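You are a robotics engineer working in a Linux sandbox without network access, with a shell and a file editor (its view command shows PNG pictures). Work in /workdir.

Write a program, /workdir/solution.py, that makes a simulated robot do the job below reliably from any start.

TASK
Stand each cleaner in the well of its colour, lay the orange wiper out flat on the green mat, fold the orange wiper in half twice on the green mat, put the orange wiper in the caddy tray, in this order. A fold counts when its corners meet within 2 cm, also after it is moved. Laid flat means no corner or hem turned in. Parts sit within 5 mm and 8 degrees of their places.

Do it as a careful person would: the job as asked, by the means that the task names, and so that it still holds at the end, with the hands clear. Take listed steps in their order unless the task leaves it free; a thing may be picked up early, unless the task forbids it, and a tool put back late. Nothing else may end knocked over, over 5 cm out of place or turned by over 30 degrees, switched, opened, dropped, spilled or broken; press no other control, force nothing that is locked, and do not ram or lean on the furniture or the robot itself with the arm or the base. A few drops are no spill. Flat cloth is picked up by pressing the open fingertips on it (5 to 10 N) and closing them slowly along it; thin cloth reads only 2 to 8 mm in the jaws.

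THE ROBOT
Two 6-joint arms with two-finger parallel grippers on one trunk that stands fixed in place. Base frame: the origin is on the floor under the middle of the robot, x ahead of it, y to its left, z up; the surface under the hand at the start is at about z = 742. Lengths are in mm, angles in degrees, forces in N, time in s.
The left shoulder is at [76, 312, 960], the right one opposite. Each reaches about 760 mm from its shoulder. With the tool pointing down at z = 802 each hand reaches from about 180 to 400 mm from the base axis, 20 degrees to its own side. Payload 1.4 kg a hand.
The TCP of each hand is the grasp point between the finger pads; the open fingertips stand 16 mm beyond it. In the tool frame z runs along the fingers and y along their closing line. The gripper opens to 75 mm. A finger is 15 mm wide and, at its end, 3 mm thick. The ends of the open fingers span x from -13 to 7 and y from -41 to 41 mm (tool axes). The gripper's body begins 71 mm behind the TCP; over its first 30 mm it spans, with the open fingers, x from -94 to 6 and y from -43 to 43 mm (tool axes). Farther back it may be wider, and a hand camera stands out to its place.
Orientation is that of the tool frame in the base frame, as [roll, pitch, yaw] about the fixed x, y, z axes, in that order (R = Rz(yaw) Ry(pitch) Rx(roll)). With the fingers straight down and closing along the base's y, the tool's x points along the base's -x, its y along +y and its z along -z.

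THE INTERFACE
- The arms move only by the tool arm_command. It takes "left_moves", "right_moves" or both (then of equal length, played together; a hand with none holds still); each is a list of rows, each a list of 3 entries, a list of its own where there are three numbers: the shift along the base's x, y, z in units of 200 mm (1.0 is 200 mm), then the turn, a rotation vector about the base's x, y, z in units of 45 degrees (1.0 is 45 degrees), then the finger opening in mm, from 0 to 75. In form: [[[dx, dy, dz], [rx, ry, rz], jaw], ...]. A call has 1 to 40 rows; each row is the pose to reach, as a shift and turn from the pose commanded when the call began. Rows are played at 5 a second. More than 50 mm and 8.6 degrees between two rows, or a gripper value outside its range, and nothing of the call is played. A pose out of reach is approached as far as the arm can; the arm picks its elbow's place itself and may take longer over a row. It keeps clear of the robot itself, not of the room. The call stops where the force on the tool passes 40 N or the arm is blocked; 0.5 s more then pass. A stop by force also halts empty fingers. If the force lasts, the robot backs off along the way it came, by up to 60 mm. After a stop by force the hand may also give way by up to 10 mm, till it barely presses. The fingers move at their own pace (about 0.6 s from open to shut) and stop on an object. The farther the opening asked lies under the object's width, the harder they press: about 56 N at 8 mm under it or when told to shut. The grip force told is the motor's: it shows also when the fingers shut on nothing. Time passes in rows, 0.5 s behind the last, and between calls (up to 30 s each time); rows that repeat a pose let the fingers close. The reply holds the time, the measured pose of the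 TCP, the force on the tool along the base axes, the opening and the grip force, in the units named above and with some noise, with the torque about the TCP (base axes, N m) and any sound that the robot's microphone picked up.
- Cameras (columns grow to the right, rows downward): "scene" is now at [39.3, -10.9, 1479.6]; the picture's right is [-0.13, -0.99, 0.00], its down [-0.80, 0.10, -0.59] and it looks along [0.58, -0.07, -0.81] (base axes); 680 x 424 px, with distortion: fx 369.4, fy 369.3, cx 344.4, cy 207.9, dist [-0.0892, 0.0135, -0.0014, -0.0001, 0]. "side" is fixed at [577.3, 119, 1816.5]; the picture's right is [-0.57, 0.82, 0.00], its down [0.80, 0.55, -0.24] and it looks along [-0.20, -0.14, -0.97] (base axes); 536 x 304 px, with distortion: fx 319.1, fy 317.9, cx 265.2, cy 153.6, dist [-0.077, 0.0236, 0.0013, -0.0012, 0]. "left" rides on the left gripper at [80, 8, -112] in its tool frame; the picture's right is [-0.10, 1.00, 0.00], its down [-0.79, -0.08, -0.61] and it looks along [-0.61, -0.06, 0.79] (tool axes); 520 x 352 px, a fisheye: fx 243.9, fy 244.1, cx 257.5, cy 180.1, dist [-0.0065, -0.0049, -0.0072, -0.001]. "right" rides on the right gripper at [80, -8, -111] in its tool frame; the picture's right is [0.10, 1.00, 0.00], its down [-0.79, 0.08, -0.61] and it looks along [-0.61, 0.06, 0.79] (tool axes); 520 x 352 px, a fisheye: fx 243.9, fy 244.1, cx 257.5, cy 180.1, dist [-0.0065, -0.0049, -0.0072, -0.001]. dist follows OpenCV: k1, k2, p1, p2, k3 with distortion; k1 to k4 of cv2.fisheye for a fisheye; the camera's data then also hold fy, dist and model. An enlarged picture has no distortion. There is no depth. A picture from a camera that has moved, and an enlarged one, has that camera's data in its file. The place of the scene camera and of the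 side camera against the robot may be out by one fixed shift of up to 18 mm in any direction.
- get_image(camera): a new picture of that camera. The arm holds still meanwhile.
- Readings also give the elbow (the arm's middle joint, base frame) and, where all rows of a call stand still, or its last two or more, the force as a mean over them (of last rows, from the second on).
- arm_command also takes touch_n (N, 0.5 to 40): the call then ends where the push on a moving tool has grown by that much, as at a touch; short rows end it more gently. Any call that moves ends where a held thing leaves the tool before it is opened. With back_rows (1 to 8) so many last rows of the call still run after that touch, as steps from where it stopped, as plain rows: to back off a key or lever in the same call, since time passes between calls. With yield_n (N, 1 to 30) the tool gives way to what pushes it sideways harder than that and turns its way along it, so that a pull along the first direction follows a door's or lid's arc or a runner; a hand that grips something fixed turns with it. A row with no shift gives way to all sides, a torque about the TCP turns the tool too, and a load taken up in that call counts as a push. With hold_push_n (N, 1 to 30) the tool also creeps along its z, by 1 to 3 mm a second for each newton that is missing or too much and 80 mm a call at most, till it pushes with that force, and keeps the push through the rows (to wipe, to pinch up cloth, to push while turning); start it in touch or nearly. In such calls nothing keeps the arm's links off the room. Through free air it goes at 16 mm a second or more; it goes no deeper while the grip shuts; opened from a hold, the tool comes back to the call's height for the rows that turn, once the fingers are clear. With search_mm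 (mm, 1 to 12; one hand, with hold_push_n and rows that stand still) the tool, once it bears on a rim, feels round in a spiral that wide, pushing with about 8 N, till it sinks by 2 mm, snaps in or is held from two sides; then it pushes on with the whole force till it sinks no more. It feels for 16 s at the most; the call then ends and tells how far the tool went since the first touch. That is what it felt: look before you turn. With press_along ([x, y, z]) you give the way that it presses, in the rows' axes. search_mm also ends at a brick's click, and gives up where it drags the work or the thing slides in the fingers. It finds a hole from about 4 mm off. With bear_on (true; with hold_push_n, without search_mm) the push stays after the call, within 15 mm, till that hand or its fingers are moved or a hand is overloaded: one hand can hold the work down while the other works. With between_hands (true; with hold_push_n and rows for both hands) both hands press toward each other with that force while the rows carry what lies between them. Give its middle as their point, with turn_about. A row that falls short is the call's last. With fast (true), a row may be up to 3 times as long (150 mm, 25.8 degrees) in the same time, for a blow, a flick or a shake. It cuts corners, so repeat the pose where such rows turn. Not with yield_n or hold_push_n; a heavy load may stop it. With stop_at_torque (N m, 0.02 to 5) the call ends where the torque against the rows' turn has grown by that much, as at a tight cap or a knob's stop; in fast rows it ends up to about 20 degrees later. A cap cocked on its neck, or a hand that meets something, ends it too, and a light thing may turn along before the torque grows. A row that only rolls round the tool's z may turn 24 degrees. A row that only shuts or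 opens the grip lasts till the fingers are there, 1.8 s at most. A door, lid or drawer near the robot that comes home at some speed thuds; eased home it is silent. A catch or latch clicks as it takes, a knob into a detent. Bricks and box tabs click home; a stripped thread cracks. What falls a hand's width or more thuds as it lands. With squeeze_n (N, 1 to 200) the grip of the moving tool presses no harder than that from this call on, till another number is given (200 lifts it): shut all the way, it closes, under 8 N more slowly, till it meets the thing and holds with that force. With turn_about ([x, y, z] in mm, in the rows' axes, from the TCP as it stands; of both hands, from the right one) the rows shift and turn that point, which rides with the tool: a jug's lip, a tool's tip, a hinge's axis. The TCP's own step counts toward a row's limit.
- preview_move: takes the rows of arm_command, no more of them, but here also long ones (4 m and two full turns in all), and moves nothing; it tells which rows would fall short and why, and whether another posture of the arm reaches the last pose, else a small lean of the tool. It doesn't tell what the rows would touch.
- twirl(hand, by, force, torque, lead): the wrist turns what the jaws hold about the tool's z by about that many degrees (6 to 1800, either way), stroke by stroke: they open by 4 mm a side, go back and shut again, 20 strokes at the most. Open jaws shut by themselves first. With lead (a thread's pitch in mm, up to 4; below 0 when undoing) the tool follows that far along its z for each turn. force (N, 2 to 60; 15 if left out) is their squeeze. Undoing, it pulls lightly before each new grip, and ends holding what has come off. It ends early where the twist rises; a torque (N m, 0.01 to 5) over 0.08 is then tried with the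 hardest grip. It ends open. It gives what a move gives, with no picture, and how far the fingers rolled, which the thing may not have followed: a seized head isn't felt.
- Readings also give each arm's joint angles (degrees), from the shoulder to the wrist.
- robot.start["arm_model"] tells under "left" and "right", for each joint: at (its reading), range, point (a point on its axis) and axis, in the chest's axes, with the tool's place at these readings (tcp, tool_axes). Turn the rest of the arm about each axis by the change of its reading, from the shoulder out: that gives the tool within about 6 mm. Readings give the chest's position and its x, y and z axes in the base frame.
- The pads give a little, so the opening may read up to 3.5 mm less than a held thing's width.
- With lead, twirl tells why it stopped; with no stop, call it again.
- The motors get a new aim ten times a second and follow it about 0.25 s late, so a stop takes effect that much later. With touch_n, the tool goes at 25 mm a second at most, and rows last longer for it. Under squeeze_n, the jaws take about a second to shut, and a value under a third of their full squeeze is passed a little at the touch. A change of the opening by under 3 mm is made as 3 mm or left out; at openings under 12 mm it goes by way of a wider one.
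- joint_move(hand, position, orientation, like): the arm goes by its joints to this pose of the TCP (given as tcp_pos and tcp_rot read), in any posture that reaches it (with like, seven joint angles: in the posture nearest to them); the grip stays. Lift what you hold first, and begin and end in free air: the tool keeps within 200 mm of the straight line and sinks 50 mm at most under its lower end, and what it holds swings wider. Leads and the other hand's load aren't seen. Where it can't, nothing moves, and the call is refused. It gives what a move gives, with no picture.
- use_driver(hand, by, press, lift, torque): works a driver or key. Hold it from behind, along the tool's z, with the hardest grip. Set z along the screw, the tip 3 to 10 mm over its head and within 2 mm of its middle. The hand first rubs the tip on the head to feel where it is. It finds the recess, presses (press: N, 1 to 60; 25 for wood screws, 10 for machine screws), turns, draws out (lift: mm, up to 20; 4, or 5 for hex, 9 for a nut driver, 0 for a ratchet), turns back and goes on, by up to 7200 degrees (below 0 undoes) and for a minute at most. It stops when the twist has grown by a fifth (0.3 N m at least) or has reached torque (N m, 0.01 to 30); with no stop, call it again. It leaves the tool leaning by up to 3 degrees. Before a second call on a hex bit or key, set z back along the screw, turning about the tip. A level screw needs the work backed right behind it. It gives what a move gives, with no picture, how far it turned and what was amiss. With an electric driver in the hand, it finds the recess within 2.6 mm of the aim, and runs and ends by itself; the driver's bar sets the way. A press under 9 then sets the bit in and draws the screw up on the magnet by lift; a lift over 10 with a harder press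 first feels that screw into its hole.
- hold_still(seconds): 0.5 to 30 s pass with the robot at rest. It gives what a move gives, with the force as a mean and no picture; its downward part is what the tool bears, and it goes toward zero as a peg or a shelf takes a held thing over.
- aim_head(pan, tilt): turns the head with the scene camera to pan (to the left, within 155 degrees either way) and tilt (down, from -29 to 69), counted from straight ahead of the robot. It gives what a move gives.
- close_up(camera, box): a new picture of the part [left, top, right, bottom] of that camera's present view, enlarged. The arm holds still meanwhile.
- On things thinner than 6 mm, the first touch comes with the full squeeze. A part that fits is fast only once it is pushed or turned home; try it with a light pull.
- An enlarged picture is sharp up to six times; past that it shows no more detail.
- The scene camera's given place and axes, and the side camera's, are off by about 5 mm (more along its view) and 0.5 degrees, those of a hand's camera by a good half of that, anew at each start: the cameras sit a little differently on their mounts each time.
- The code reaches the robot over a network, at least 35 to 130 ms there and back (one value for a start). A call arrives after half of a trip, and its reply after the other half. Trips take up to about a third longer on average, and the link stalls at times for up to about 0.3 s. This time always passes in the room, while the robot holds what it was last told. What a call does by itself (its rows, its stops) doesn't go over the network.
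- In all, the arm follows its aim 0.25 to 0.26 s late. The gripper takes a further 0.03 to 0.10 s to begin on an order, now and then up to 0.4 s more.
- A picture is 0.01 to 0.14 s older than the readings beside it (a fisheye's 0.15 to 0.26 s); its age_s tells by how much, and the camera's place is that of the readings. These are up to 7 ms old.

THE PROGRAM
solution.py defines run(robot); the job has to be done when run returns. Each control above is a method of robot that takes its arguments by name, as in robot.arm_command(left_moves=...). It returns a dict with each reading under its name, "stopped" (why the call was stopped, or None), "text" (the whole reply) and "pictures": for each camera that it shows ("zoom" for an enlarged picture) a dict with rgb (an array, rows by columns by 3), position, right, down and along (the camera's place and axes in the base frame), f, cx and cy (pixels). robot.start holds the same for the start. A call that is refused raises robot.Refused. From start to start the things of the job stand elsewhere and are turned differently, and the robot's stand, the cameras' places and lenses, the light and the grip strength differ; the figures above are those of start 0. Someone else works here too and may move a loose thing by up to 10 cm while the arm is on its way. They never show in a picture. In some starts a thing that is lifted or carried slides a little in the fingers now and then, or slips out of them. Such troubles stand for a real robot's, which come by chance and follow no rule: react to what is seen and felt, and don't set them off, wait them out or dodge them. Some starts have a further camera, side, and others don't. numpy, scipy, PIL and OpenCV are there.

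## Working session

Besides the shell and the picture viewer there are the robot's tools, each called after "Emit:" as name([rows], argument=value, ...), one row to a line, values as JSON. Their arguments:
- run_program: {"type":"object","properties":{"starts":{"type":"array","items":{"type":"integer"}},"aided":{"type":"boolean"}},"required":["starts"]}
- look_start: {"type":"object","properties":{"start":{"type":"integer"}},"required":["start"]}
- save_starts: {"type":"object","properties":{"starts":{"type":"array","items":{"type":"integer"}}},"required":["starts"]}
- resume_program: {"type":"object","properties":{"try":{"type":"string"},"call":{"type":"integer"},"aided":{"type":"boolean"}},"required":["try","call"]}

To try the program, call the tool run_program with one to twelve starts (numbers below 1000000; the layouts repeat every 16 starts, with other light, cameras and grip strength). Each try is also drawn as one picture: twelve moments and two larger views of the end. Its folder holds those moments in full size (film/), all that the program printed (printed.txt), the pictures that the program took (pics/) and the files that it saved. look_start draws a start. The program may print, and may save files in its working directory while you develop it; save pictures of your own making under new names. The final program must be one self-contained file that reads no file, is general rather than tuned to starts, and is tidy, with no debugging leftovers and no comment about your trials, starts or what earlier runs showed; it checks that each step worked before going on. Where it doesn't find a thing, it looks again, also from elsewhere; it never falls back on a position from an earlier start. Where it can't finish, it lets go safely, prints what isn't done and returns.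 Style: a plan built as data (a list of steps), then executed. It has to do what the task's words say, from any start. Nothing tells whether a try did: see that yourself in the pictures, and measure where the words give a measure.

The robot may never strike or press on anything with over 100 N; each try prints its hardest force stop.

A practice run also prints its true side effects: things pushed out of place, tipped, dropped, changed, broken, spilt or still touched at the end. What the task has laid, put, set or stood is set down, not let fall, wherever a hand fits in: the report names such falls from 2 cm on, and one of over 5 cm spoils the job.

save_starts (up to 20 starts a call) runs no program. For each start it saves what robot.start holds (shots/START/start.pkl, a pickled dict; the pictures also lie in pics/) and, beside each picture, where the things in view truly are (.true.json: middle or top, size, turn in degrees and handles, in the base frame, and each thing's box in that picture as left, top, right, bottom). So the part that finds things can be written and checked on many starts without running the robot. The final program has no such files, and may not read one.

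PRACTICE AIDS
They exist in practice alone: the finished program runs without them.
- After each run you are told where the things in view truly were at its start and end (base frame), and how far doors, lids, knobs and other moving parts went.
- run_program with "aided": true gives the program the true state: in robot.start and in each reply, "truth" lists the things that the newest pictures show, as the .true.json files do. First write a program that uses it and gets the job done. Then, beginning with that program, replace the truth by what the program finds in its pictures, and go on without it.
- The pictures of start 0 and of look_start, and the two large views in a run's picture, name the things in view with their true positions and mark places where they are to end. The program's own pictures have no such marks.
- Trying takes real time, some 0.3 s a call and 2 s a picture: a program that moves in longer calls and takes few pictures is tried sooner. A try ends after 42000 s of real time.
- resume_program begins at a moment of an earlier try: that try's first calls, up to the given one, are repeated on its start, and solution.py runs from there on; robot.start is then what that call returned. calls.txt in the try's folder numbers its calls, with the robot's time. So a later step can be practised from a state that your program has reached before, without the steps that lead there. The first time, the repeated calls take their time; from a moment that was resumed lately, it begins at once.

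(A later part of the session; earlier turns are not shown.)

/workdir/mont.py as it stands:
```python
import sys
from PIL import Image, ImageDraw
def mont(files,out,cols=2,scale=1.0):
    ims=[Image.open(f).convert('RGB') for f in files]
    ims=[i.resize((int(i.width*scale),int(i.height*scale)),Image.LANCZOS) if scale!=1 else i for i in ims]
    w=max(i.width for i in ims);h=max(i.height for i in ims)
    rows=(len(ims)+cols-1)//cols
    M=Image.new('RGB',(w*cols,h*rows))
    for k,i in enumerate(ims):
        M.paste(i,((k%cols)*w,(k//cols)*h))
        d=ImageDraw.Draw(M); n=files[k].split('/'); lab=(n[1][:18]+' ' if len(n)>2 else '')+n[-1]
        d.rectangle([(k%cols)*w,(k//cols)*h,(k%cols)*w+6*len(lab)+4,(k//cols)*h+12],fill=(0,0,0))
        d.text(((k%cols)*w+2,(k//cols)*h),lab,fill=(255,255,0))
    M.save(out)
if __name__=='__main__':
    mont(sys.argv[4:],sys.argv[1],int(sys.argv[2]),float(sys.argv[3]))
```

View /workdir/v/m.png

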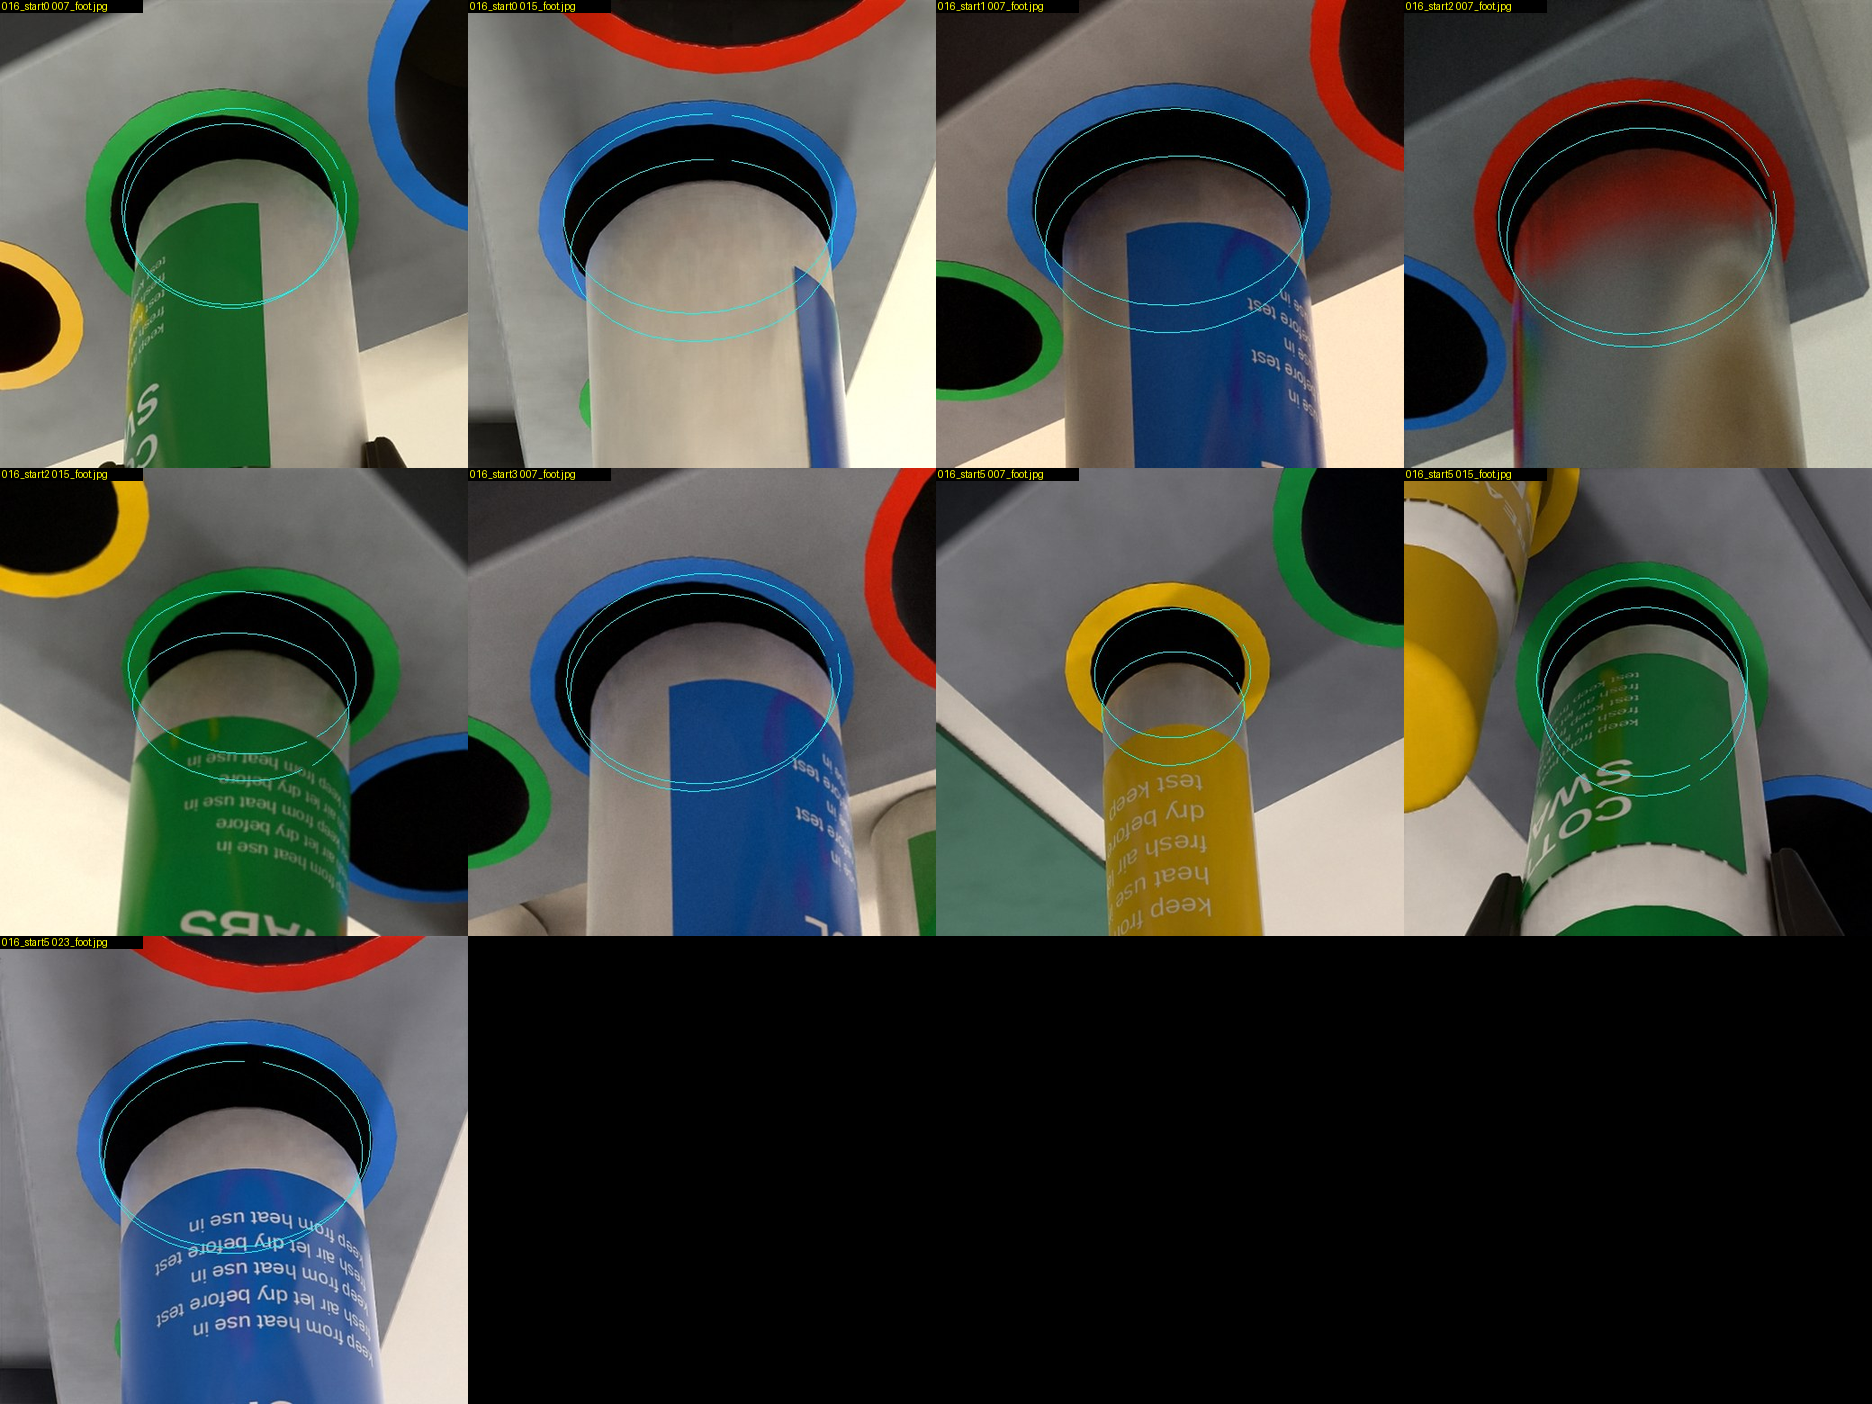

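```bash
cd /workdir && for s in 3 5 8 9 10 11 12 14 15; do echo == $s; grep -v -E "survey|closer|  foot |at grip|errors|mat \[|unseen|text:" runs/016_start$s/dev.log | sed -E 's/ +/ /g' | cut -c1-150; done | head -330
```

```text
== 3
[36 t42] order blue l c14 lean28 az-50/-20 | red l c10 lean16 az-40/-90 | green l c15 lean-2 az50/-60 | yellow l c4 lean4 az-20/-80 |
[40 t54] before [-2.2 6.3 0.6] 98.6
[47 t63] gripped left tip [598.7 76.8 791.3] az -49.6 lean 27.0 F [5.7, -1.3, 0.7] w 35.5 58.5
[48 t63] in hand [-19.6 0. -31.3] w 35.5 err [-4.4 6.1 0.6] tilt 0
[52 t69] in hand [-19.6 0. -31.3] w 35.5 err [-14.2 3.5 0.4] tilt 0
[53 t69] rings [-7.7 3.3 -1. ] -0.3
[58 t73] FOOT [-0.4 -0.3 2.7] [-0.1 -0.1 0. ]
[60 t76] push {} [ 4.4 -2.6 0.6] [-0.4 -0.9 0. ] [-4.5, 1.7, 5.4]
[61 t78] push {} [ 4.7 -2.3 0.6] [-0.4 -0.9 0. ] [-3.9, 1.9, 6.3]
[62 t94] push {'search_mm': 4} [ 7.3 -5.2 0.7] [-0.3 -3.2 0. ] [-0.2, 1.0, 4.8]
[63 t97] push {} [ 7.2 -5.9 0.8] [-0.2 -3.1 0. ] [-0.7, 0.6, 4.5]
[64 t114] push {'search_mm': 7} [ 9.8 -11.2 1.5] [ 0.8 -1.7 0. ] [1.4, 1.3, 7.4]
[65 t116] push {} [ 9.7 -11.3 1.1] [ 0.8 -1.8 0. ] [0.6, 1.5, 9.4]
[67 t116] in hand [-19.6 0. -31.3] w 35.5 err [-15.8 1.2 -1. ] tilt 2
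[67 t116] TROUBLE the alcohol bottle does not go into its well
[67 t116] left tip [424.1 135.2 828.8] az -20.3 lean 28.4 F [0.6, 1.5, 9.4] w 35.5 57.1
== 5
[36 t44] order yellow l c14 lean34 az-10/-30 | green l c19 lean4 az60/60 | blue l c18 lean34 az-10/-80 | red l c21 lean40 az-30/-70 |
[40 t54] before [-2.3 4. 1.6] 97.2
[46 t62] gripped left tip [661.5 168.6 808.5] az -10.0 lean 34.2 F [-2.1, -0.1, -0.2] w 18.7 51.1
[47 t62] in hand [-17.2 0. -26.5] w 18.7 err [-0. 1.5 1.6] tilt 1
[51 t67] in hand [-17.2 0. -26.5] w 18.7 err [-1.6 0.9 2.8] tilt 1
[52 t67] rings [-2.7 1.2 3.5] -0.4
[55 t70] FOOT [ 0.1 -0.4 5.8] [-0. 0. 0.]
[57 t72] push {} [ -0.2 -0.3 -18.6] [ 0. 0.1 -0. ] [-1.1, 0.1, 0.2]
[58 t74] push {} [ 0.4 0. -34.1] [-0.1 -0.1 0. ] [-2.8, 1.6, 9.2]
[60 t74] in hand [-17.2 0. -26.5] w 18.7 err [-1.2 1.8 2.4] tilt 0
[65 t80] order green l c20 lean4 az60/60 | blue l c18 lean34 az-10/-80 | red l c22 lean40 az-30/-70 |
[69 t88] before [0.5 0.6 4.2] 96.5
[74 t95] gripped left tip [544.3 162.3 792.9] az 60.1 lean 4.0 F [-4.6, 0.3, -0.5] w 29.2 54.8
[75 t95] in hand [ -2. 0. -27.3] w 29.2 err [ 0.8 -0. 2.2] tilt 1
[79 t99] in hand [ -2. 0. -27.3] w 29.2 err [-0.6 -0.3 3.6] tilt 0
[80 t99] rings [-3.4 -0.3 5.8] -0.6
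[83 t102] FOOT [-0.2 0.1 7.7] [ 0.1 0. -0. ]
[85 t104] push {} [ 0.7 0.3 -7.9] [ 0. -0.2 0. ] [0.5, 0.6, 1.1]
[86 t107] push {} [ 0.6 0.2 -24.7] [ 0. -0.2 0. ] [-0.4, 0.1, 0.7]
[87 t109] push {} [ 1.1 0.1 -36.2] [ 0. -0.2 0. ] [0.6, 0.3, 7.7]
[89 t109] in hand [ -2. 0. -27.3] w 29.2 err [-0.4 0.3 2.5] tilt 0
[94 t115] order blue l c18 lean34 az-10/-80 | red l c22 lean40 az-30/-70 |
[98 t122] before [-5.4 2.6 2.6] 98.6
[103 t129] gripped left tip [683.7 237.1 797.8] az -9.9 lean 34.2 F [-2.8, 1.1, 0.0] w 35.6 52.5
[104 t129] in hand [-19. -0. -27.3] w 35.6 err [-3.8 -0.2 1.7] tilt 0
[108 t137] in hand [-19. -0. -27.3] w 35.6 err [0.1 5.6 2.7] tilt 1
[109 t137] rings [-2.5 0.7 3.6] -0.3
[115 t143] FOOT [-0.4 -0.2 1.8] [-0. 0.1 0. ]
[117 t145] push {} [-0. -1.3 -1.9] [-0.4 -0.1 0. ] [-1.9, 1.2, 5.2]
[118 t147] push {} [-0. -1.3 -2.1] [-0.4 -0.1 0. ] [-3.1, 0.1, 5.3]
[119 t164] push {'search_mm': 4} [-2. -1.5 -1.4] [-0.2 0.9 0. ] [-3.5, -0.4, 2.6]
[120 t166] push {} [-2.1 -1.8 -1.9] [-0.4 1. 0. ] [-3.1, 1.6, 6.2]
[121 t183] stop: stopped in row 8 (left hand): it sank and bears again, or is held from two sides; the commanded pose is now the measured one
[121 t183] push {'search_mm': 7} [ 1.5 8.1 -33.6] [-1.4 0.8 0. ] [-1.2, 0.2, 0.6]
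[123 t183] in hand [-19. -0. -27.3] w 35.3 err [0.3 8.7 2. ] tilt 2
[128 t190] order red l c23 lean46 az-10/-80 |
[132 t197] before [-0.5 3.4 0.1] 98.7
[136 t204] gripped left tip [643.7 16.3 808.9] az -10.4 lean 44.6 F [-5.9, 2.8, 0.5] w 43.2 53.1
[137 t204] in hand [-34.4 -0. -31. ] w 43.2 err [ 2.6 1.1 -0.4] tilt 1
[139 t208] stop: stopped in row 7 (left hand): the held thing left the tool; the commanded pose is now the measured one
[139 t208] TROUBLE a move ended early: stopped in row 7 (left hand): the held thing left the tool; the commanded pose is now the measured one
[139 t208] left tip [609.5 38.5 951.9] az -17.0 lean 41.3 F [-4.3, 2.3, -1.7] w 0.0 41.7
[143 t212] order red l c23 lean40 az-30/-70 |
[147 t219] before [0. 0. 0.] 0.0
[147 t219] TROUBLE the contact cleaner can is not where it was
[147 t219] left tip [597.4 36.3 895.7] az -30.5 lean 40.1 F [0.5, 0.0, 1.3] w 61.9 0.1
[151 t223] order red l c23 lean40 az-30/-70 |
[155 t230] before [0. 0. 0.] 0.0
[155 t230] TROUBLE the contact cleaner can is not where it was
[155 t230] left tip [595.3 33.7 897.4] az -30.5 lean 39.9 F [-0.3, 0.0, 1.3] w 61.9 0.1
[159 t235] order red l c23 lean40 az-30/-70 |
[163 t241] before [0. 0. 0.] 0.0
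[163 t241] TROUBLE the contact cleaner can is not where it was
[163 t241] left tip [599.1 38.2 893.6] az -30.1 lean 39.9 F [2.6, -0.8, 0.3] w 61.9 0.0
== 8
[37 t44] order yellow l c12 lean28 az0/-20 | green l c18 lean4 az50/60 | blue l c15 lean22 az-10/-90 | red l c24 lean46 az-20/-70 |
[41 t54] before [ 0.9 -1.6 0.3] 98.1
[48 t63] gripped left tip [621. 320.5 804.5] az 0.1 lean 27.8 F [-1.7, 0.2, 0.2] w 19.0 56.0
[49 t63] in hand [-16. -0. -29.3] w 19.0 err [-0.8 -1.7 -0.7] tilt 1
[53 t68] in hand [-16. -0. -29.3] w 19.0 err [-1.7 1. 0.1] tilt 1
[54 t68] rings [0.5 0.1 1.8] 0.3
[58 t72] FOOT [-0. -0.4 2.8] [-0.1 -0.1 0. ]
[60 t75] push {} [ -0.9 -0.7 -16. ] [-0.1 0.1 0. ] [-0.1, 0.6, 1.4]
[61 t77] push {} [ -0.9 -0.6 -34.4] [-0.2 0.1 0. ] [-0.5, 0.3, 2.2]
[63 t77] in hand [-16. -0. -29.3] w 19.0 err [-2. -0. 0.4] tilt 0
[68 t83] order green l c18 lean4 az50/60 | blue l c15 lean22 az-10/-90 | red l c24 lean46 az-20/-70 |
[72 t91] before [ 2.9 -1.4 2.9] 98.2
[77 t98] gripped left tip [503.7 171.7 794.1] az 50.0 lean 4.1 F [1.7, 0.1, 1.0] w 28.9 56.3
[78 t98] in hand [ -1. 0. -24.9] w 28.9 err [ 0.7 -1.8 1.9] tilt 1
[82 t103] in hand [ -1. 0. -24.9] w 28.9 err [ 0.9 -1.7 2.3] tilt 1
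[83 t103] rings [ 2.3 -1.7 3.4] -0.4
[87 t107] FOOT [ 0.2 -0.3 4.2] [-0. -0.1 0. ]
[89 t110] push {} [ 0.3 -0.2 -13. ] [-0. -0.1 0. ] [-0.5, -0.4, 0.7]
[90 t112] push {} [ 0.8 -0.7 -29.7] [-0. -0.1 0. ] [0.1, -0.1, 0.7]
[91 t114] push {} [ -0. -0.9 -34.4] [-0. -0.1 0. ] [1.7, 0.3, 4.3]
[93 t114] in hand [ -1. 0. -24.9] w 28.9 err [ 0.6 -2.2 1.9] tilt 0
[98 t120] order blue l c15 lean22 az-10/-90 | red l c24 lean46 az-20/-70 |
[102 t127] before [-2.1 0.4 4.5] 98.8
[106 t133] gripped left tip [608.7 221.2 797.8] az -10.1 lean 22.3 F [0.0, 0.3, 0.8] w 35.3 55.2
[107 t133] in hand [-11.5 0. -31.8] w 35.3 err [-4.8 2.2 4.6] tilt 0
[111 t140] in hand [-11.5 0. -31.8] w 35.3 err [0.5 2.7 1.6] tilt 1
[112 t140] rings [ 2.3 -0.5 1.3] -0.0
[117 t145] FOOT [0.1 0.1 3.1] [-0. -0.1 0. ]
[119 t148] push {} [ -0.1 0.7 -12.2] [ 0.1 0. -0. ] [-0.5, -0.6, 0.3]
[120 t150] push {} [ -0.1 0.8 -28.3] [ 0.2 0.1 -0. ] [-0.3, 1.3, 0.9]
[121 t152] push {} [ -0.1 0.7 -32.7] [ 0.1 0.1 -0. ] [-0.1, 0.1, 4.3]
[123 t152] in hand [-11.5 0. -31.8] w 35.3 err [-0.4 1.6 1.7] tilt 1
[128 t158] order red l c24 lean46 az-20/-70 |
[132 t165] before [ 1.9 -2.4 -2.6] 99.1
[136 t172] gripped left tip [695.3 134.9 805.2] az -19.7 lean 45.3 F [6.1, -1.1, 0.8] w 42.9 55.2
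[137 t172] in hand [-34.8 0. -32. ] w 42.9 err [ 0.8 2.5 -3.2] tilt 0
[141 t179] in hand [-34.8 0. -32. ] w 42.9 err [ 1. -3.2 -7.2] tilt 2
[142 t179] rings [ 2.3 -0.4 -1.7] -0.0
[145 t183] FOOT [-0. 0.5 5. ] [-0.1 -0. 0. ]
[147 t185] push {} [ 1. 0.4 -5.8] [-0.2 -0. 0. ] [-1.2, 0.6, 5.0]
[148 t188] push {} [ 1.1 0.4 -5.7] [-0.2 -0.1 0. ] [0.7, 1.9, 5.0]
[149 t204] push {'search_mm': 4} [ 2.4 -0.9 -6.2] [-1.8 -2.3 0. ] [3.3, 1.9, 7.5]
[150 t207] push {} [ 2.4 -0.4 -6.2] [-1.8 -2.3 0. ] [1.8, 0.3, 5.1]
[151 t209] push {} [ 2.4 -0.8 -6.3] [-1.8 -2.3 0. ] [2.1, 0.8, 7.2]
[153 t209] in hand [-34.8 0. -32. ] w 42.9 err [ 1.2 -3.8 -8.5] tilt 2
[153 t209] TROUBLE the contact cleaner can does not go into its well
[153 t209] left tip [425.5 301.8 838.2] az -70.3 lean 47.8 F [2.1, 0.8, 7.2] w 42.9 55.1
== 9
[36 t42] order yellow l c17 lean40 az-30/-30 | green l c26 lean22 az-30/-90 | blue l c14 lean22 az20/-90 | red l c17 lean34 az-50/-70 |
[40 t52] before [-5.9 3.6 -1.8] 96.6
[47 t60] gripped left tip [656.9 162.1 804.2] az -29.7 lean 40.3 F [4.4, -1.2, 0.3] w 18.9 50.4
[48 t60] in hand [-22.5 -0. -24.6] w 18.9 err [-8.2 5.5 -1.7] tilt 0
[52 t66] in hand [-22.5 -0. -24.6] w 18.9 err [-8.6 3.2 -0.9] tilt 1
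[53 t66] rings [-9.7 3.2 2.6] 0.7
[58 t70] FOOT [ 0.1 -0.5 3.5] [-0.1 0. 0. ]
[60 t73] push {} [ 0.6 0.2 -21. ] [ 0.1 0.2 -0. ] [0.1, 0.2, 0.9]
[61 t75] push {} [ 2.3 -0.2 -36.8] [-0. -0.2 0. ] [-1.9, 2.1, 9.0]
[63 t75] in hand [-22.5 -0. -24.6] w 18.9 err [-8. 4.8 -1.2] tilt 0
[68 t81] order blue l c12 lean22 az20/-20 | green l c29 lean22 az-30/-90 | red l c17 lean34 az-50/-70 |
[72 t89] before [-5.5 1.5 5.5] 98.8
[78 t96] gripped left tip [543.3 60.4 801.4] az 20.0 lean 21.8 F [-1.0, 0.2, -0.5] w 35.1 51.5
[79 t96] in hand [-11.6 -0. -28.9] w 35.1 err [-7.7 1.2 2.5] tilt 1
[83 t102] in hand [-11.6 -0. -28.9] w 35.1 err [-11.4 6. 2.8] tilt 1
[84 t102] rings [-6.9 4.9 1.8] 0.6
[91 t107] FOOT [0.5 0.2 3.2] [-0.1 -0. 0. ]
[93 t110] push {} [-1.4 1. 0.1] [ 0. 0.3 -0. ] [-1.8, 1.0, 5.5]
[94 t112] push {} [-1.3 1.3 -0. ] [ 0. 0.3 -0. ] [-0.8, -0.3, 5.4]
[95 t128] push {'search_mm': 4} [ 0.6 -1.2 -0.4] [-0.4 -1.4 0. ] [1.6, -2.0, 5.8]
[96 t131] push {} [ 0.3 -1.3 -1.1] [-0.4 -1.3 0. ] [0.5, 0.2, 9.3]
[97 t147] push {'search_mm': 7} [ 4.5 -4.4 -0.2] [ 0.5 -0.1 0. ] [1.3, 1.4, 7.9]
[98 t150] push {} [ 4.6 -4.4 -0.2] [ 0.5 -0.2 0. ] [-2.7, 1.8, 3.3]
[100 t150] in hand [-11.6 -0. -28.9] w 35.1 err [-12.6 3.6 1.7] tilt 1
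[100 t150] TROUBLE the alcohol bottle does not go into its well
[100 t150] left tip [465.4 143.3 835.6] az -19.7 lean 21.8 F [-2.7, 1.8, 3.3] w 35.1 51.5
== 10
[36 t42] order blue l c22 lean52 az-20/-20 | red l c27 lean58 az-30/-70 | green l c16 lean-2 az-130/-60 | yellow l c5 lean4 az-10/-80 |
[40 t53] before [ 1.1 -6.2 3.5] 98.6
[43 t58] gripped left tip [716.6 128.9 802.2] az -19.9 lean 52.1 F [-6.1, 2.1, 1.9] w 35.4 47.4
[44 t58] in hand [-25.1 -0. -21. ] w 35.4 err [-3.1 -4.3 3.5] tilt 0
[46 t60] stop: stopped in row 4 (left hand): the held thing left the tool; the commanded pose is now the measured one
[46 t60] TROUBLE a move ended early: stopped in row 4 (left hand): the held thing left the tool; the commanded pose is now the measured one
[46 t60] left tip [714.8 127.1 883.6] az -20.1 lean 51.8 F [0.2, 0.4, -2.0] w 0.0 38.6
[51 t64] order blue l c22 lean52 az-20/-20 | red l c27 lean58 az-30/-70 | green l c16 lean-2 az-130/-60 | yellow l c5 lean4 az-10/-80 |
[52 t73] stop: stopped in row 13 (left hand): the force on the tool passed its limit at 43 N (the readings are from after the stop); the commanded pos
[52 t73] TROUBLE a move ended early: stopped in row 13 (left hand): the force on the tool passed its limit at 43 N (the readings are from after the st
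[52 t73] left tip [603.6 289.1 963.2] az 2.2 lean 33.4 F [0.4, 0.6, 1.9] w 56.2 0.1
== 11
[36 t42] order yellow l c10 lean22 az0/-10 | green l c27 lean28 az-10/-90 | blue l c6 lean4 az-40/60 | red l c12 lean22 az0/70 |
[40 t51] before [-3.8 3.2 -2.3] 98.5
[43 t57] gripped left tip [600.6 349.1 800.7] az -0.0 lean 22.3 F [2.5, 0.5, -0.9] w 18.9 45.2
[44 t57] in hand [-12.3 0. -31.8] w 18.9 err [-4. 1.1 -2.2] tilt 1
[48 t63] in hand [-12.3 0. -31.8] w 18.9 err [-3.4 2.7 -2.4] tilt 1
[49 t63] rings [-3.7 2.2 -1.2] 0.7
[53 t66] FOOT [-0.4 0.2 4.5] [-0.1 0.1 0. ]
[55 t68] push {} [ -0.9 -0.1 -10.6] [-0.1 0.2 0. ] [-0.7, 1.0, 0.8]
[56 t71] push {} [ -0.8 -0.5 -27.7] [-0.2 0.2 0. ] [0.2, -0.8, 0.9]
[57 t73] push {} [ -1. -0.7 -34. ] [-0.2 0.2 0. ] [-1.0, -0.4, 7.4]
[59 t73] in hand [-12.3 0. -31.8] w 18.9 err [-3.7 1.8 -2.2] tilt 0
[64 t78] order green l c27 lean28 az-10/-90 | blue l c6 lean4 az-40/60 | red l c12 lean22 az0/80 |
[68 t86] before [-5.5 3.5 -2.4] 98.7
[75 t94] gripped left tip [620.2 141.1 793.1] az -10.0 lean 28.6 F [-5.1, 0.7, -0.6] w 28.6 48.0
[76 t94] in hand [ -8.3 -0. -20.8] w 28.6 err [-5.6 3.7 -2.4] tilt 0
[80 t102] in hand [ -8.3 -0. -20.8] w 28.6 err [-2.7 4.8 -0.9] tilt 0
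[81 t102] rings [-3.5 1. -1.8] 0.1
[84 t105] FOOT [ 0.3 -0.1 6.3] [ 0. 0. -0.]
[86 t107] push {} [-0. -0.8 0.6] [-0.2 0. 0. ] [0.7, 0.5, 6.1]
[87 t109] push {} [ 0.1 -1.1 0.6] [-0.3 0. 0. ] [1.0, 0.8, 6.1]
[88 t127] stop: stopped in row 8 (left hand): it sank and bears again, or is held from two sides; the commanded pose is now the measured one
[88 t127] push {'search_mm': 4} [ -0.6 3.6 -31.5] [-1.2 1.8 0. ] [0.0, -1.5, 2.6]
[90 t127] in hand [ -8.3 -0. -20.8] w 28.6 err [-3.3 5.7 -1.4] tilt 3
[95 t133] order blue l c6 lean4 az-40/60 | red l c12 lean22 az0/80 |
[99 t140] before [-2.8 3.1 0.5] 96.8
[102 t145] gripped left tip [506.5 225.5 792.4] az -40.1 lean 4.2 F [1.1, 0.5, 0.8] w 35.4 48.3
[103 t145] in hand [ -0.4 0. -34.2] w 35.4 err [-3.5 2.5 0.5] tilt 0
[108 t153] in hand [ -0.4 0. -34.2] w 35.4 err [-2. 2.6 1.1] tilt 1
[109 t153] rings [-3.2 2.7 0.3] -0.3
[112 t155] FOOT [-0.1 -0.4 5.7] [ 0. 0.1 -0. ]
[114 t158] push {} [ -0.2 0.6 -10.1] [-0. 0. 0.] [-0.5, 0.2, 0.6]
[115 t160] push {} [ 0.1 0.6 -26.6] [ 0. 0.1 -0. ] [0.0, -0.1, -0.3]
[116 t162] push {} [ -0.2 -0. -32.5] [ 0. 0.1 -0. ] [0.1, -0.3, 6.1]
[118 t162] in hand [ -0.4 0. -34.2] w 35.4 err [-3. 2.2 0.8] tilt 1
[123 t168] order red l c12 lean22 az0/70 |
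[127 t173] before [-1.8 3.3 -3.8] 99.1
[131 t179] gripped left tip [618.4 266.9 805.8] az 0.3 lean 22.3 F [1.4, -0.3, 3.7] w 42.9 49.5
[132 t179] in hand [-15. -0. -39.8] w 42.9 err [-1.8 1.9 -4.3] tilt 0
[136 t186] in hand [-15. -0. -39.8] w 42.9 err [-0.6 4.5 -2.7] tilt 1
[137 t186] TROUBLE the wells are not where they were
[137 t186] left tip [430.3 350.7 868.3] az 69.8 lean 21.8 F [-2.9, -0.1, -1.0] w 42.9 49.1
== 12
[37 t45] order yellow l c10 lean22 az0/0 | green l c35 lean52 az-30/-80 | blue l c20 lean40 az0/-80 | red l c6 lean4 az-10/60 |
[41 t54] before [-0.6 1.3 0.4] 98.2
[44 t60] gripped left tip [609.2 341.4 804.8] az 0.1 lean 22.2 F [5.0, 0.3, 3.6] w 18.8 50.3
[45 t60] in hand [-10.6 0. -30.9] w 18.8 err [-2.4 1. 0.4] tilt 0
[49 t66] in hand [-10.6 0. -30.9] w 18.8 err [-1.3 0.2 2. ] tilt 1
[50 t66] rings [-1.1 -0. 2.9] 0.3
[54 t70] FOOT [0.3 0.2 3.9] [ 0.1 -0.4 0. ]
[56 t72] push {} [ 0.4 0.4 -12.3] [ 0.1 -0.4 0. ] [0.0, 0.0, 1.7]
[57 t75] push {} [ 0.4 0.6 -29. ] [ 0.2 -0.4 0. ] [0.4, -1.2, 0.7]
[58 t77] push {} [ 0.8 0.6 -34.3] [ 0.2 -0.4 0. ] [0.7, -0.8, 6.8]
[60 t77] in hand [-10.6 0. -30.9] w 18.8 err [-1.1 1.3 1.6] tilt 1
[65 t83] order green l c35 lean52 az-30/-80 | blue l c20 lean40 az0/-80 | red l c6 lean4 az-10/60 |
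[69 t92] before [-4. 5.9 -0.1] 98.8
[75 t102] gripped left tip [621.2 40.8 794.9] az -30.0 lean 52.2 F [2.2, -0.9, -0.7] w 28.5 52.9
[76 t102] in hand [-21.3 0. -15.6] w 28.5 err [-5.3 2.5 -0.1] tilt 1
[80 t109] in hand [-21.3 0. -15.6] w 28.5 err [-0.9 8.3 1.6] tilt 0
[81 t109] rings [0.7 4.7 1.7] 0.1
[85 t114] FOOT [-0.3 0.1 2.7] [-0.1 -0. 0. ]
[87 t116] push {} [ 1.5 -2.9 -1.4] [-1.2 -0.4 0. ] [-2.6, 0.2, 4.5]
[88 t118] push {} [ 1.7 -4.2 -1.4] [-1.5 -0.5 0. ] [-1.9, 0.0, 5.8]
[89 t137] stop: stopped in row 8 (left hand): it sank and bears again, or is held from two sides; the commanded pose is now the measured one
[89 t137] push {'search_mm': 4} [ 1. -1.6 -33.3] [-4. 1.7 0. ] [-0.2, 0.9, 2.4]
[91 t137] in hand [-21.3 0. -15.6] w 28.5 err [-0.6 7.3 0.2] tilt 4
[97 t144] order blue l c20 lean40 az0/-80 | red l c6 lean4 az-10/60 |
[101 t152] before [-6.7 3.8 1.5] 98.7
[105 t159] gripped left tip [678.8 168.7 797.8] az -0.4 lean 40.5 F [-2.6, 0.8, 0.2] w 35.5 45.8
[106 t159] in hand [-20.1 0. -26.2] w 35.5 err [-7.6 3.3 1.5] tilt 0
[110 t167] in hand [-20.1 0. -26.2] w 35.5 err [-0.6 9.3 4.2] tilt 0
[111 t167] rings [0.6 3.2 2.2] -0.0
[117 t172] FOOT [-0.3 -0.3 2.6] [-0. -0. 0.]
[119 t175] push {} [-0.7 -1.3 1.7] [-0.3 -0. 0. ] [1.6, 2.5, 6.2]
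[120 t177] push {} [-0.7 -1.2 1.6] [-0.4 -0. 0. ] [1.8, 2.3, 4.9]
[121 t193] stop: stopped in row 8 (left hand): it sank and bears again, or is held from two sides; the commanded pose is now the measured one
[121 t193] push {'search_mm': 4} [ -1.4 5.6 -30.2] [-1.5 -3.3 0. ] [-0.8, 0.9, 2.4]
[123 t193] in hand [-20.1 0. -26.2] w 35.5 err [-0.6 10.1 4. ] tilt 4
[128 t200] order red l c6 lean4 az-10/60 |
[132 t205] before [ 1.6 2.6 -0.5] 99.2
[135 t212] gripped left tip [504.4 252.8 807.6] az -10.2 lean 3.9 F [1.6, -0.9, 1.1] w 43.0 52.3
[136 t212] in hand [ -2.7 -0. -42.8] w 43.0 err [-0.3 2.5 -1. ] tilt 1
[140 t219] in hand [ -2.7 -0. -42.8] w 43.0 err [0.7 1.8 1.2] tilt 1
[141 t219] rings [1.2 1.4 4.3] 0.2
[144 t222] FOOT [-0.2 0.2 5.1] [ 0. 0.2 -0. ]
[146 t224] push {} [ 0.1 0.4 -11.1] [ 0. 0.1 -0. ] [-0.1, 0.2, -0.7]
[147 t227] push {} [ 0.3 0.9 -27.2] [ 0. 0.1 -0. ] [-0.8, 0.4, -0.8]
[148 t229] push {} [ 0.4 0.6 -37.1] [ 0. 0.1 -0. ] [-0.3, -0.1, 4.8]
[150 t229] in hand [ -2.7 -0. -42.8] w 43.0 err [ 1.1 2.8 -0.4] tilt 0
== 14
[36 t42] order blue l c25 lean58 az-20/-10 | green l c17 lean-2 az-120/-60 | red l c23 lean46 az-20/-70 | yellow l c7 lean10 az0/-90 |
[40 t52] before [-4.2 0.4 5. ] 99.0
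[43 t57] gripped left tip [744.9 201. 807.4] az -20.0 lean 58.9 F [4.0, 0.6, 1.2] w 35.4 47.3
[44 t57] in hand [-24.9 0. -17.7] w 35.4 err [-5.3 -4.4 5. ] tilt 0
[48 t64] in hand [-24.9 0. -17.7] w 35.4 err [-4. -0.7 5.7] tilt 1
[49 t64] rings [ 1.1 -1.6 6.1] 0.9
[54 t69] FOOT [0. 0. 2.4] [ 0. -0.2 0. ]
[56 t72] push {} [11.4 -2. -1.3] [-0.5 -3. 0. ] [-2.2, -0.3, 6.0]
[57 t74] push {} [13.9 -2. -1.5] [-0.5 -3.5 0. ] [-1.2, 0.1, 5.6]
[58 t91] push {'search_mm': 4} [15.5 -4.8 -2. ] [-2.1 -6.1 0. ] [0.2, -1.9, 5.6]
[59 t93] push {} [15.7 -4.5 -2.1] [-2. -5.9 0. ] [-4.4, -0.1, 7.5]
[60 t110] push {'search_mm': 7} [ 14.7 -11.8 -2.2] [-0.6 -8. 0. ] [2.7, 0.1, 3.3]
[61 t112] push {} [ 13.6 -12.1 -2.7] [-0.7 -7.9 0. ] [-2.0, 0.5, 8.8]
[63 t112] in hand [-24.9 0. -17.7] w 35.4 err [-2.4 -1.2 2.9] tilt 1
[63 t112] TROUBLE the alcohol bottle does not go into its well
[63 t112] left tip [489.6 221.8 845.1] az -9.9 lean 66.8 F [-2.0, 0.5, 8.8] w 35.4 48.3
== 15
[36 t44] order green l c19 lean16 az-20/-20 | blue l c15 lean28 az-10/-80 | red l c43 lean58 az-30/-70 | yellow l c10 lean16 az-10/-90 |
[40 t53] before [3.5 2.9 4.7] 97.7
[46 t61] gripped left tip [553. 135.7 797.7] az -19.9 lean 16.5 F [1.3, -0.5, 0.9] w 29.2 53.8
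[47 t61] in hand [ -5.7 -0. -22.9] w 29.2 err [1.3 1.5 4.7] tilt 0
[51 t66] in hand [ -5.7 -0. -22.9] w 29.2 err [0.4 2. 4.4] tilt 0
[52 t66] rings [3. 1.8 4. ] -0.1
[58 t72] FOOT [ 0.1 -0.3 2.9] [ 0.2 0. -0. ]
[60 t74] push {} [ 0.4 -0.1 -0.1] [ 0.1 -0.1 0. ] [2.0, -0.6, 6.5]
[61 t76] push {} [ 0.4 0. -0.2] [ 0.1 -0.1 0. ] [0.2, 0.2, 8.0]
[62 t93] push {'search_mm': 4} [ 1.3 -0.2 -0.5] [-0.1 -0.5 0. ] [-3.7, 1.4, 4.3]
[63 t95] push {} [ 1.3 -0.1 -0.7] [-0. -0.4 0. ] [-2.1, 1.0, 5.6]
[64 t111] stop: stopped in row 8 (left hand): it sank and bears again, or is held from two sides; the commanded pose is now the measured one
[64 t111] push {'search_mm': 7} [ -6.2 1.8 -32.3] [-1. -1.8 0. ] [-0.8, 0.8, 3.7]
[66 t111] in hand [ -5.7 -0. -22.9] w 29.2 err [1. 2.3 3.6] tilt 2
[71 t116] order blue l c15 lean28 az-10/-80 | red l c43 lean58 az-30/-70 | yellow l c10 lean16 az-10/-90 |
[75 t124] before [ 1.3 -0.3 5.6] 98.9
[82 t133] gripped left tip [635.2 194.8 802. ] az -9.9 lean 28.2 F [-5.1, 0.7, -0.5] w 35.3 51.0
[83 t133] in hand [-13.9 -0. -28. ] w 35.3 err [-0.2 -3.9 5.6] tilt 0
[87 t141] in hand [-13.9 -0. -28. ] w 35.3 err [2.4 3.8 2.6] tilt 2
[88 t141] rings [4.6 3.1 4. ] 0.1
[95 t147] FOOT [-0.8 2. 2. ] [ 0.1 0.3 -0. ]
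[97 t150] push {} [ -1.4 1.8 -14.5] [ 0.2 0.5 -0. ] [-4.4, 0.6, -0.2]
[98 t152] push {} [ -0.6 1.3 -30.8] [ 0.1 0.3 -0. ] [-3.4, -0.3, 0.2]
[100 t152] in hand [-13.9 -0. -28. ] w 35.3 err [3.1 4.2 3.2] tilt 1
[105 t158] order red l c43 lean58 az-30/-70 | yellow l c10 lean16 az-10/-90 |
[109 t166] before [-1.1 -1.5 1.9] 98.9
[112 t173] gripped left tip [680.1 -45.7 811.4] az -30.2 lean 57.4 F [-5.6, 3.0, 0.3] w 42.8 53.6
[113 t173] in hand [-41.3 -0. -24.3] w 42.8 err [-5.4 -8.6 1.4] tilt 0
[117 t180] in hand [-41.3 -0. -24.3] w 42.8 err [ 3.9 1.3 -3.8] tilt 2
[118 t180] rings [5.2 1.7 0.7] -0.8
[125 t187] FOOT [0.2 1. 3.4] [ 0.3 0.1 -0. ]
[127 t190] push {} [ -0.8 0.4 -20.8] [ 0.2 0.5 -0. ] [-3.9, -0.6, -0.1]
[128 t192] push {} [ 0.6 -1.6 -37.6] [-0.6 0.3 0. ] [-2.6, 2.9, 7.0]
[130 t192] in hand [-41.3 -0. -24.3] w 42.8 err [ 4.9 1.7 -4.4] tilt 1
[135 t199] order yellow l c10 lean16 az-10/-90 |
[139 t205] before [5.2 2.2 4. ] 98.2
[146 t214] gripped left tip [575.4 222.3 810.4] az -10.2 lean 16.4 F [-6.2, 1.5, -0.3] w 18.7 49.4
[147 t214] in hand [ -6.8 -0. -29.4] w 18.7 err [ 0.7 1.5 -0. ] tilt 1
[151 t222] in hand [ -6.8 -0. -29.4] w 18.7 err [ 2.7 6.1 -0.6] tilt 1
[152 t222] TROUBLE the wells are not where they were
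[152 t222] left tip [468.6 104.1 859.8] az -90.1 lean 15.8 F [-0.3, 0.4, 0.9] w 18.7 49.5
```

```bash
cd /workdir && ls runs/016_start5 runs/016_start5/film; sed -n 135,142p runs/016_start5/calls.txt | cut -c1-400; sed -n 42,56p runs/016_start10/calls.txt | cut -c1-400; cat runs/016_start10/printed.txt | head; python mont.py v/m.png 3 0.9 $(ls runs/016_start5/my/*{inhand,trouble}.jpg | sort | tail -9 | head -3) $(ls runs/016_start10/my/*{inhand,trouble}.jpg | sort)
```

```text
runs/016_start5:
calib_left.pkl
calib_right.pkl
calls.txt
dev.log
film
film.png
my
pics
printed.txt
solution.py

runs/016_start5/film:
00_0s.png
01_16s.png
02_37s.png
03_58s.png
04_74s.png
05_92s.png
06_104s.png
07_129s.png
08_164s.png
09_208s.png
10_219s.png
11_246s.png
135 200.7 s arm_command
136 203.7 s arm_command
137 203.8 s close_up
138 204.8 s arm_command
139 207.6 s arm_command
140 207.7 s get_image
141 207.8 s get_image
142 211.9 s arm_command
42 55.2 s arm_command
43 57.5 s arm_command
44 57.5 s close_up
45 58.5 s arm_command
46 59.9 s arm_command
47 59.9 s get_image
48 60.0 s get_image
49 64.4 s arm_command
50 64.5 s close_up
51 64.8 s close_up
52 72.6 s arm_command
53 72.7 s get_image
54 72.7 s get_image
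```

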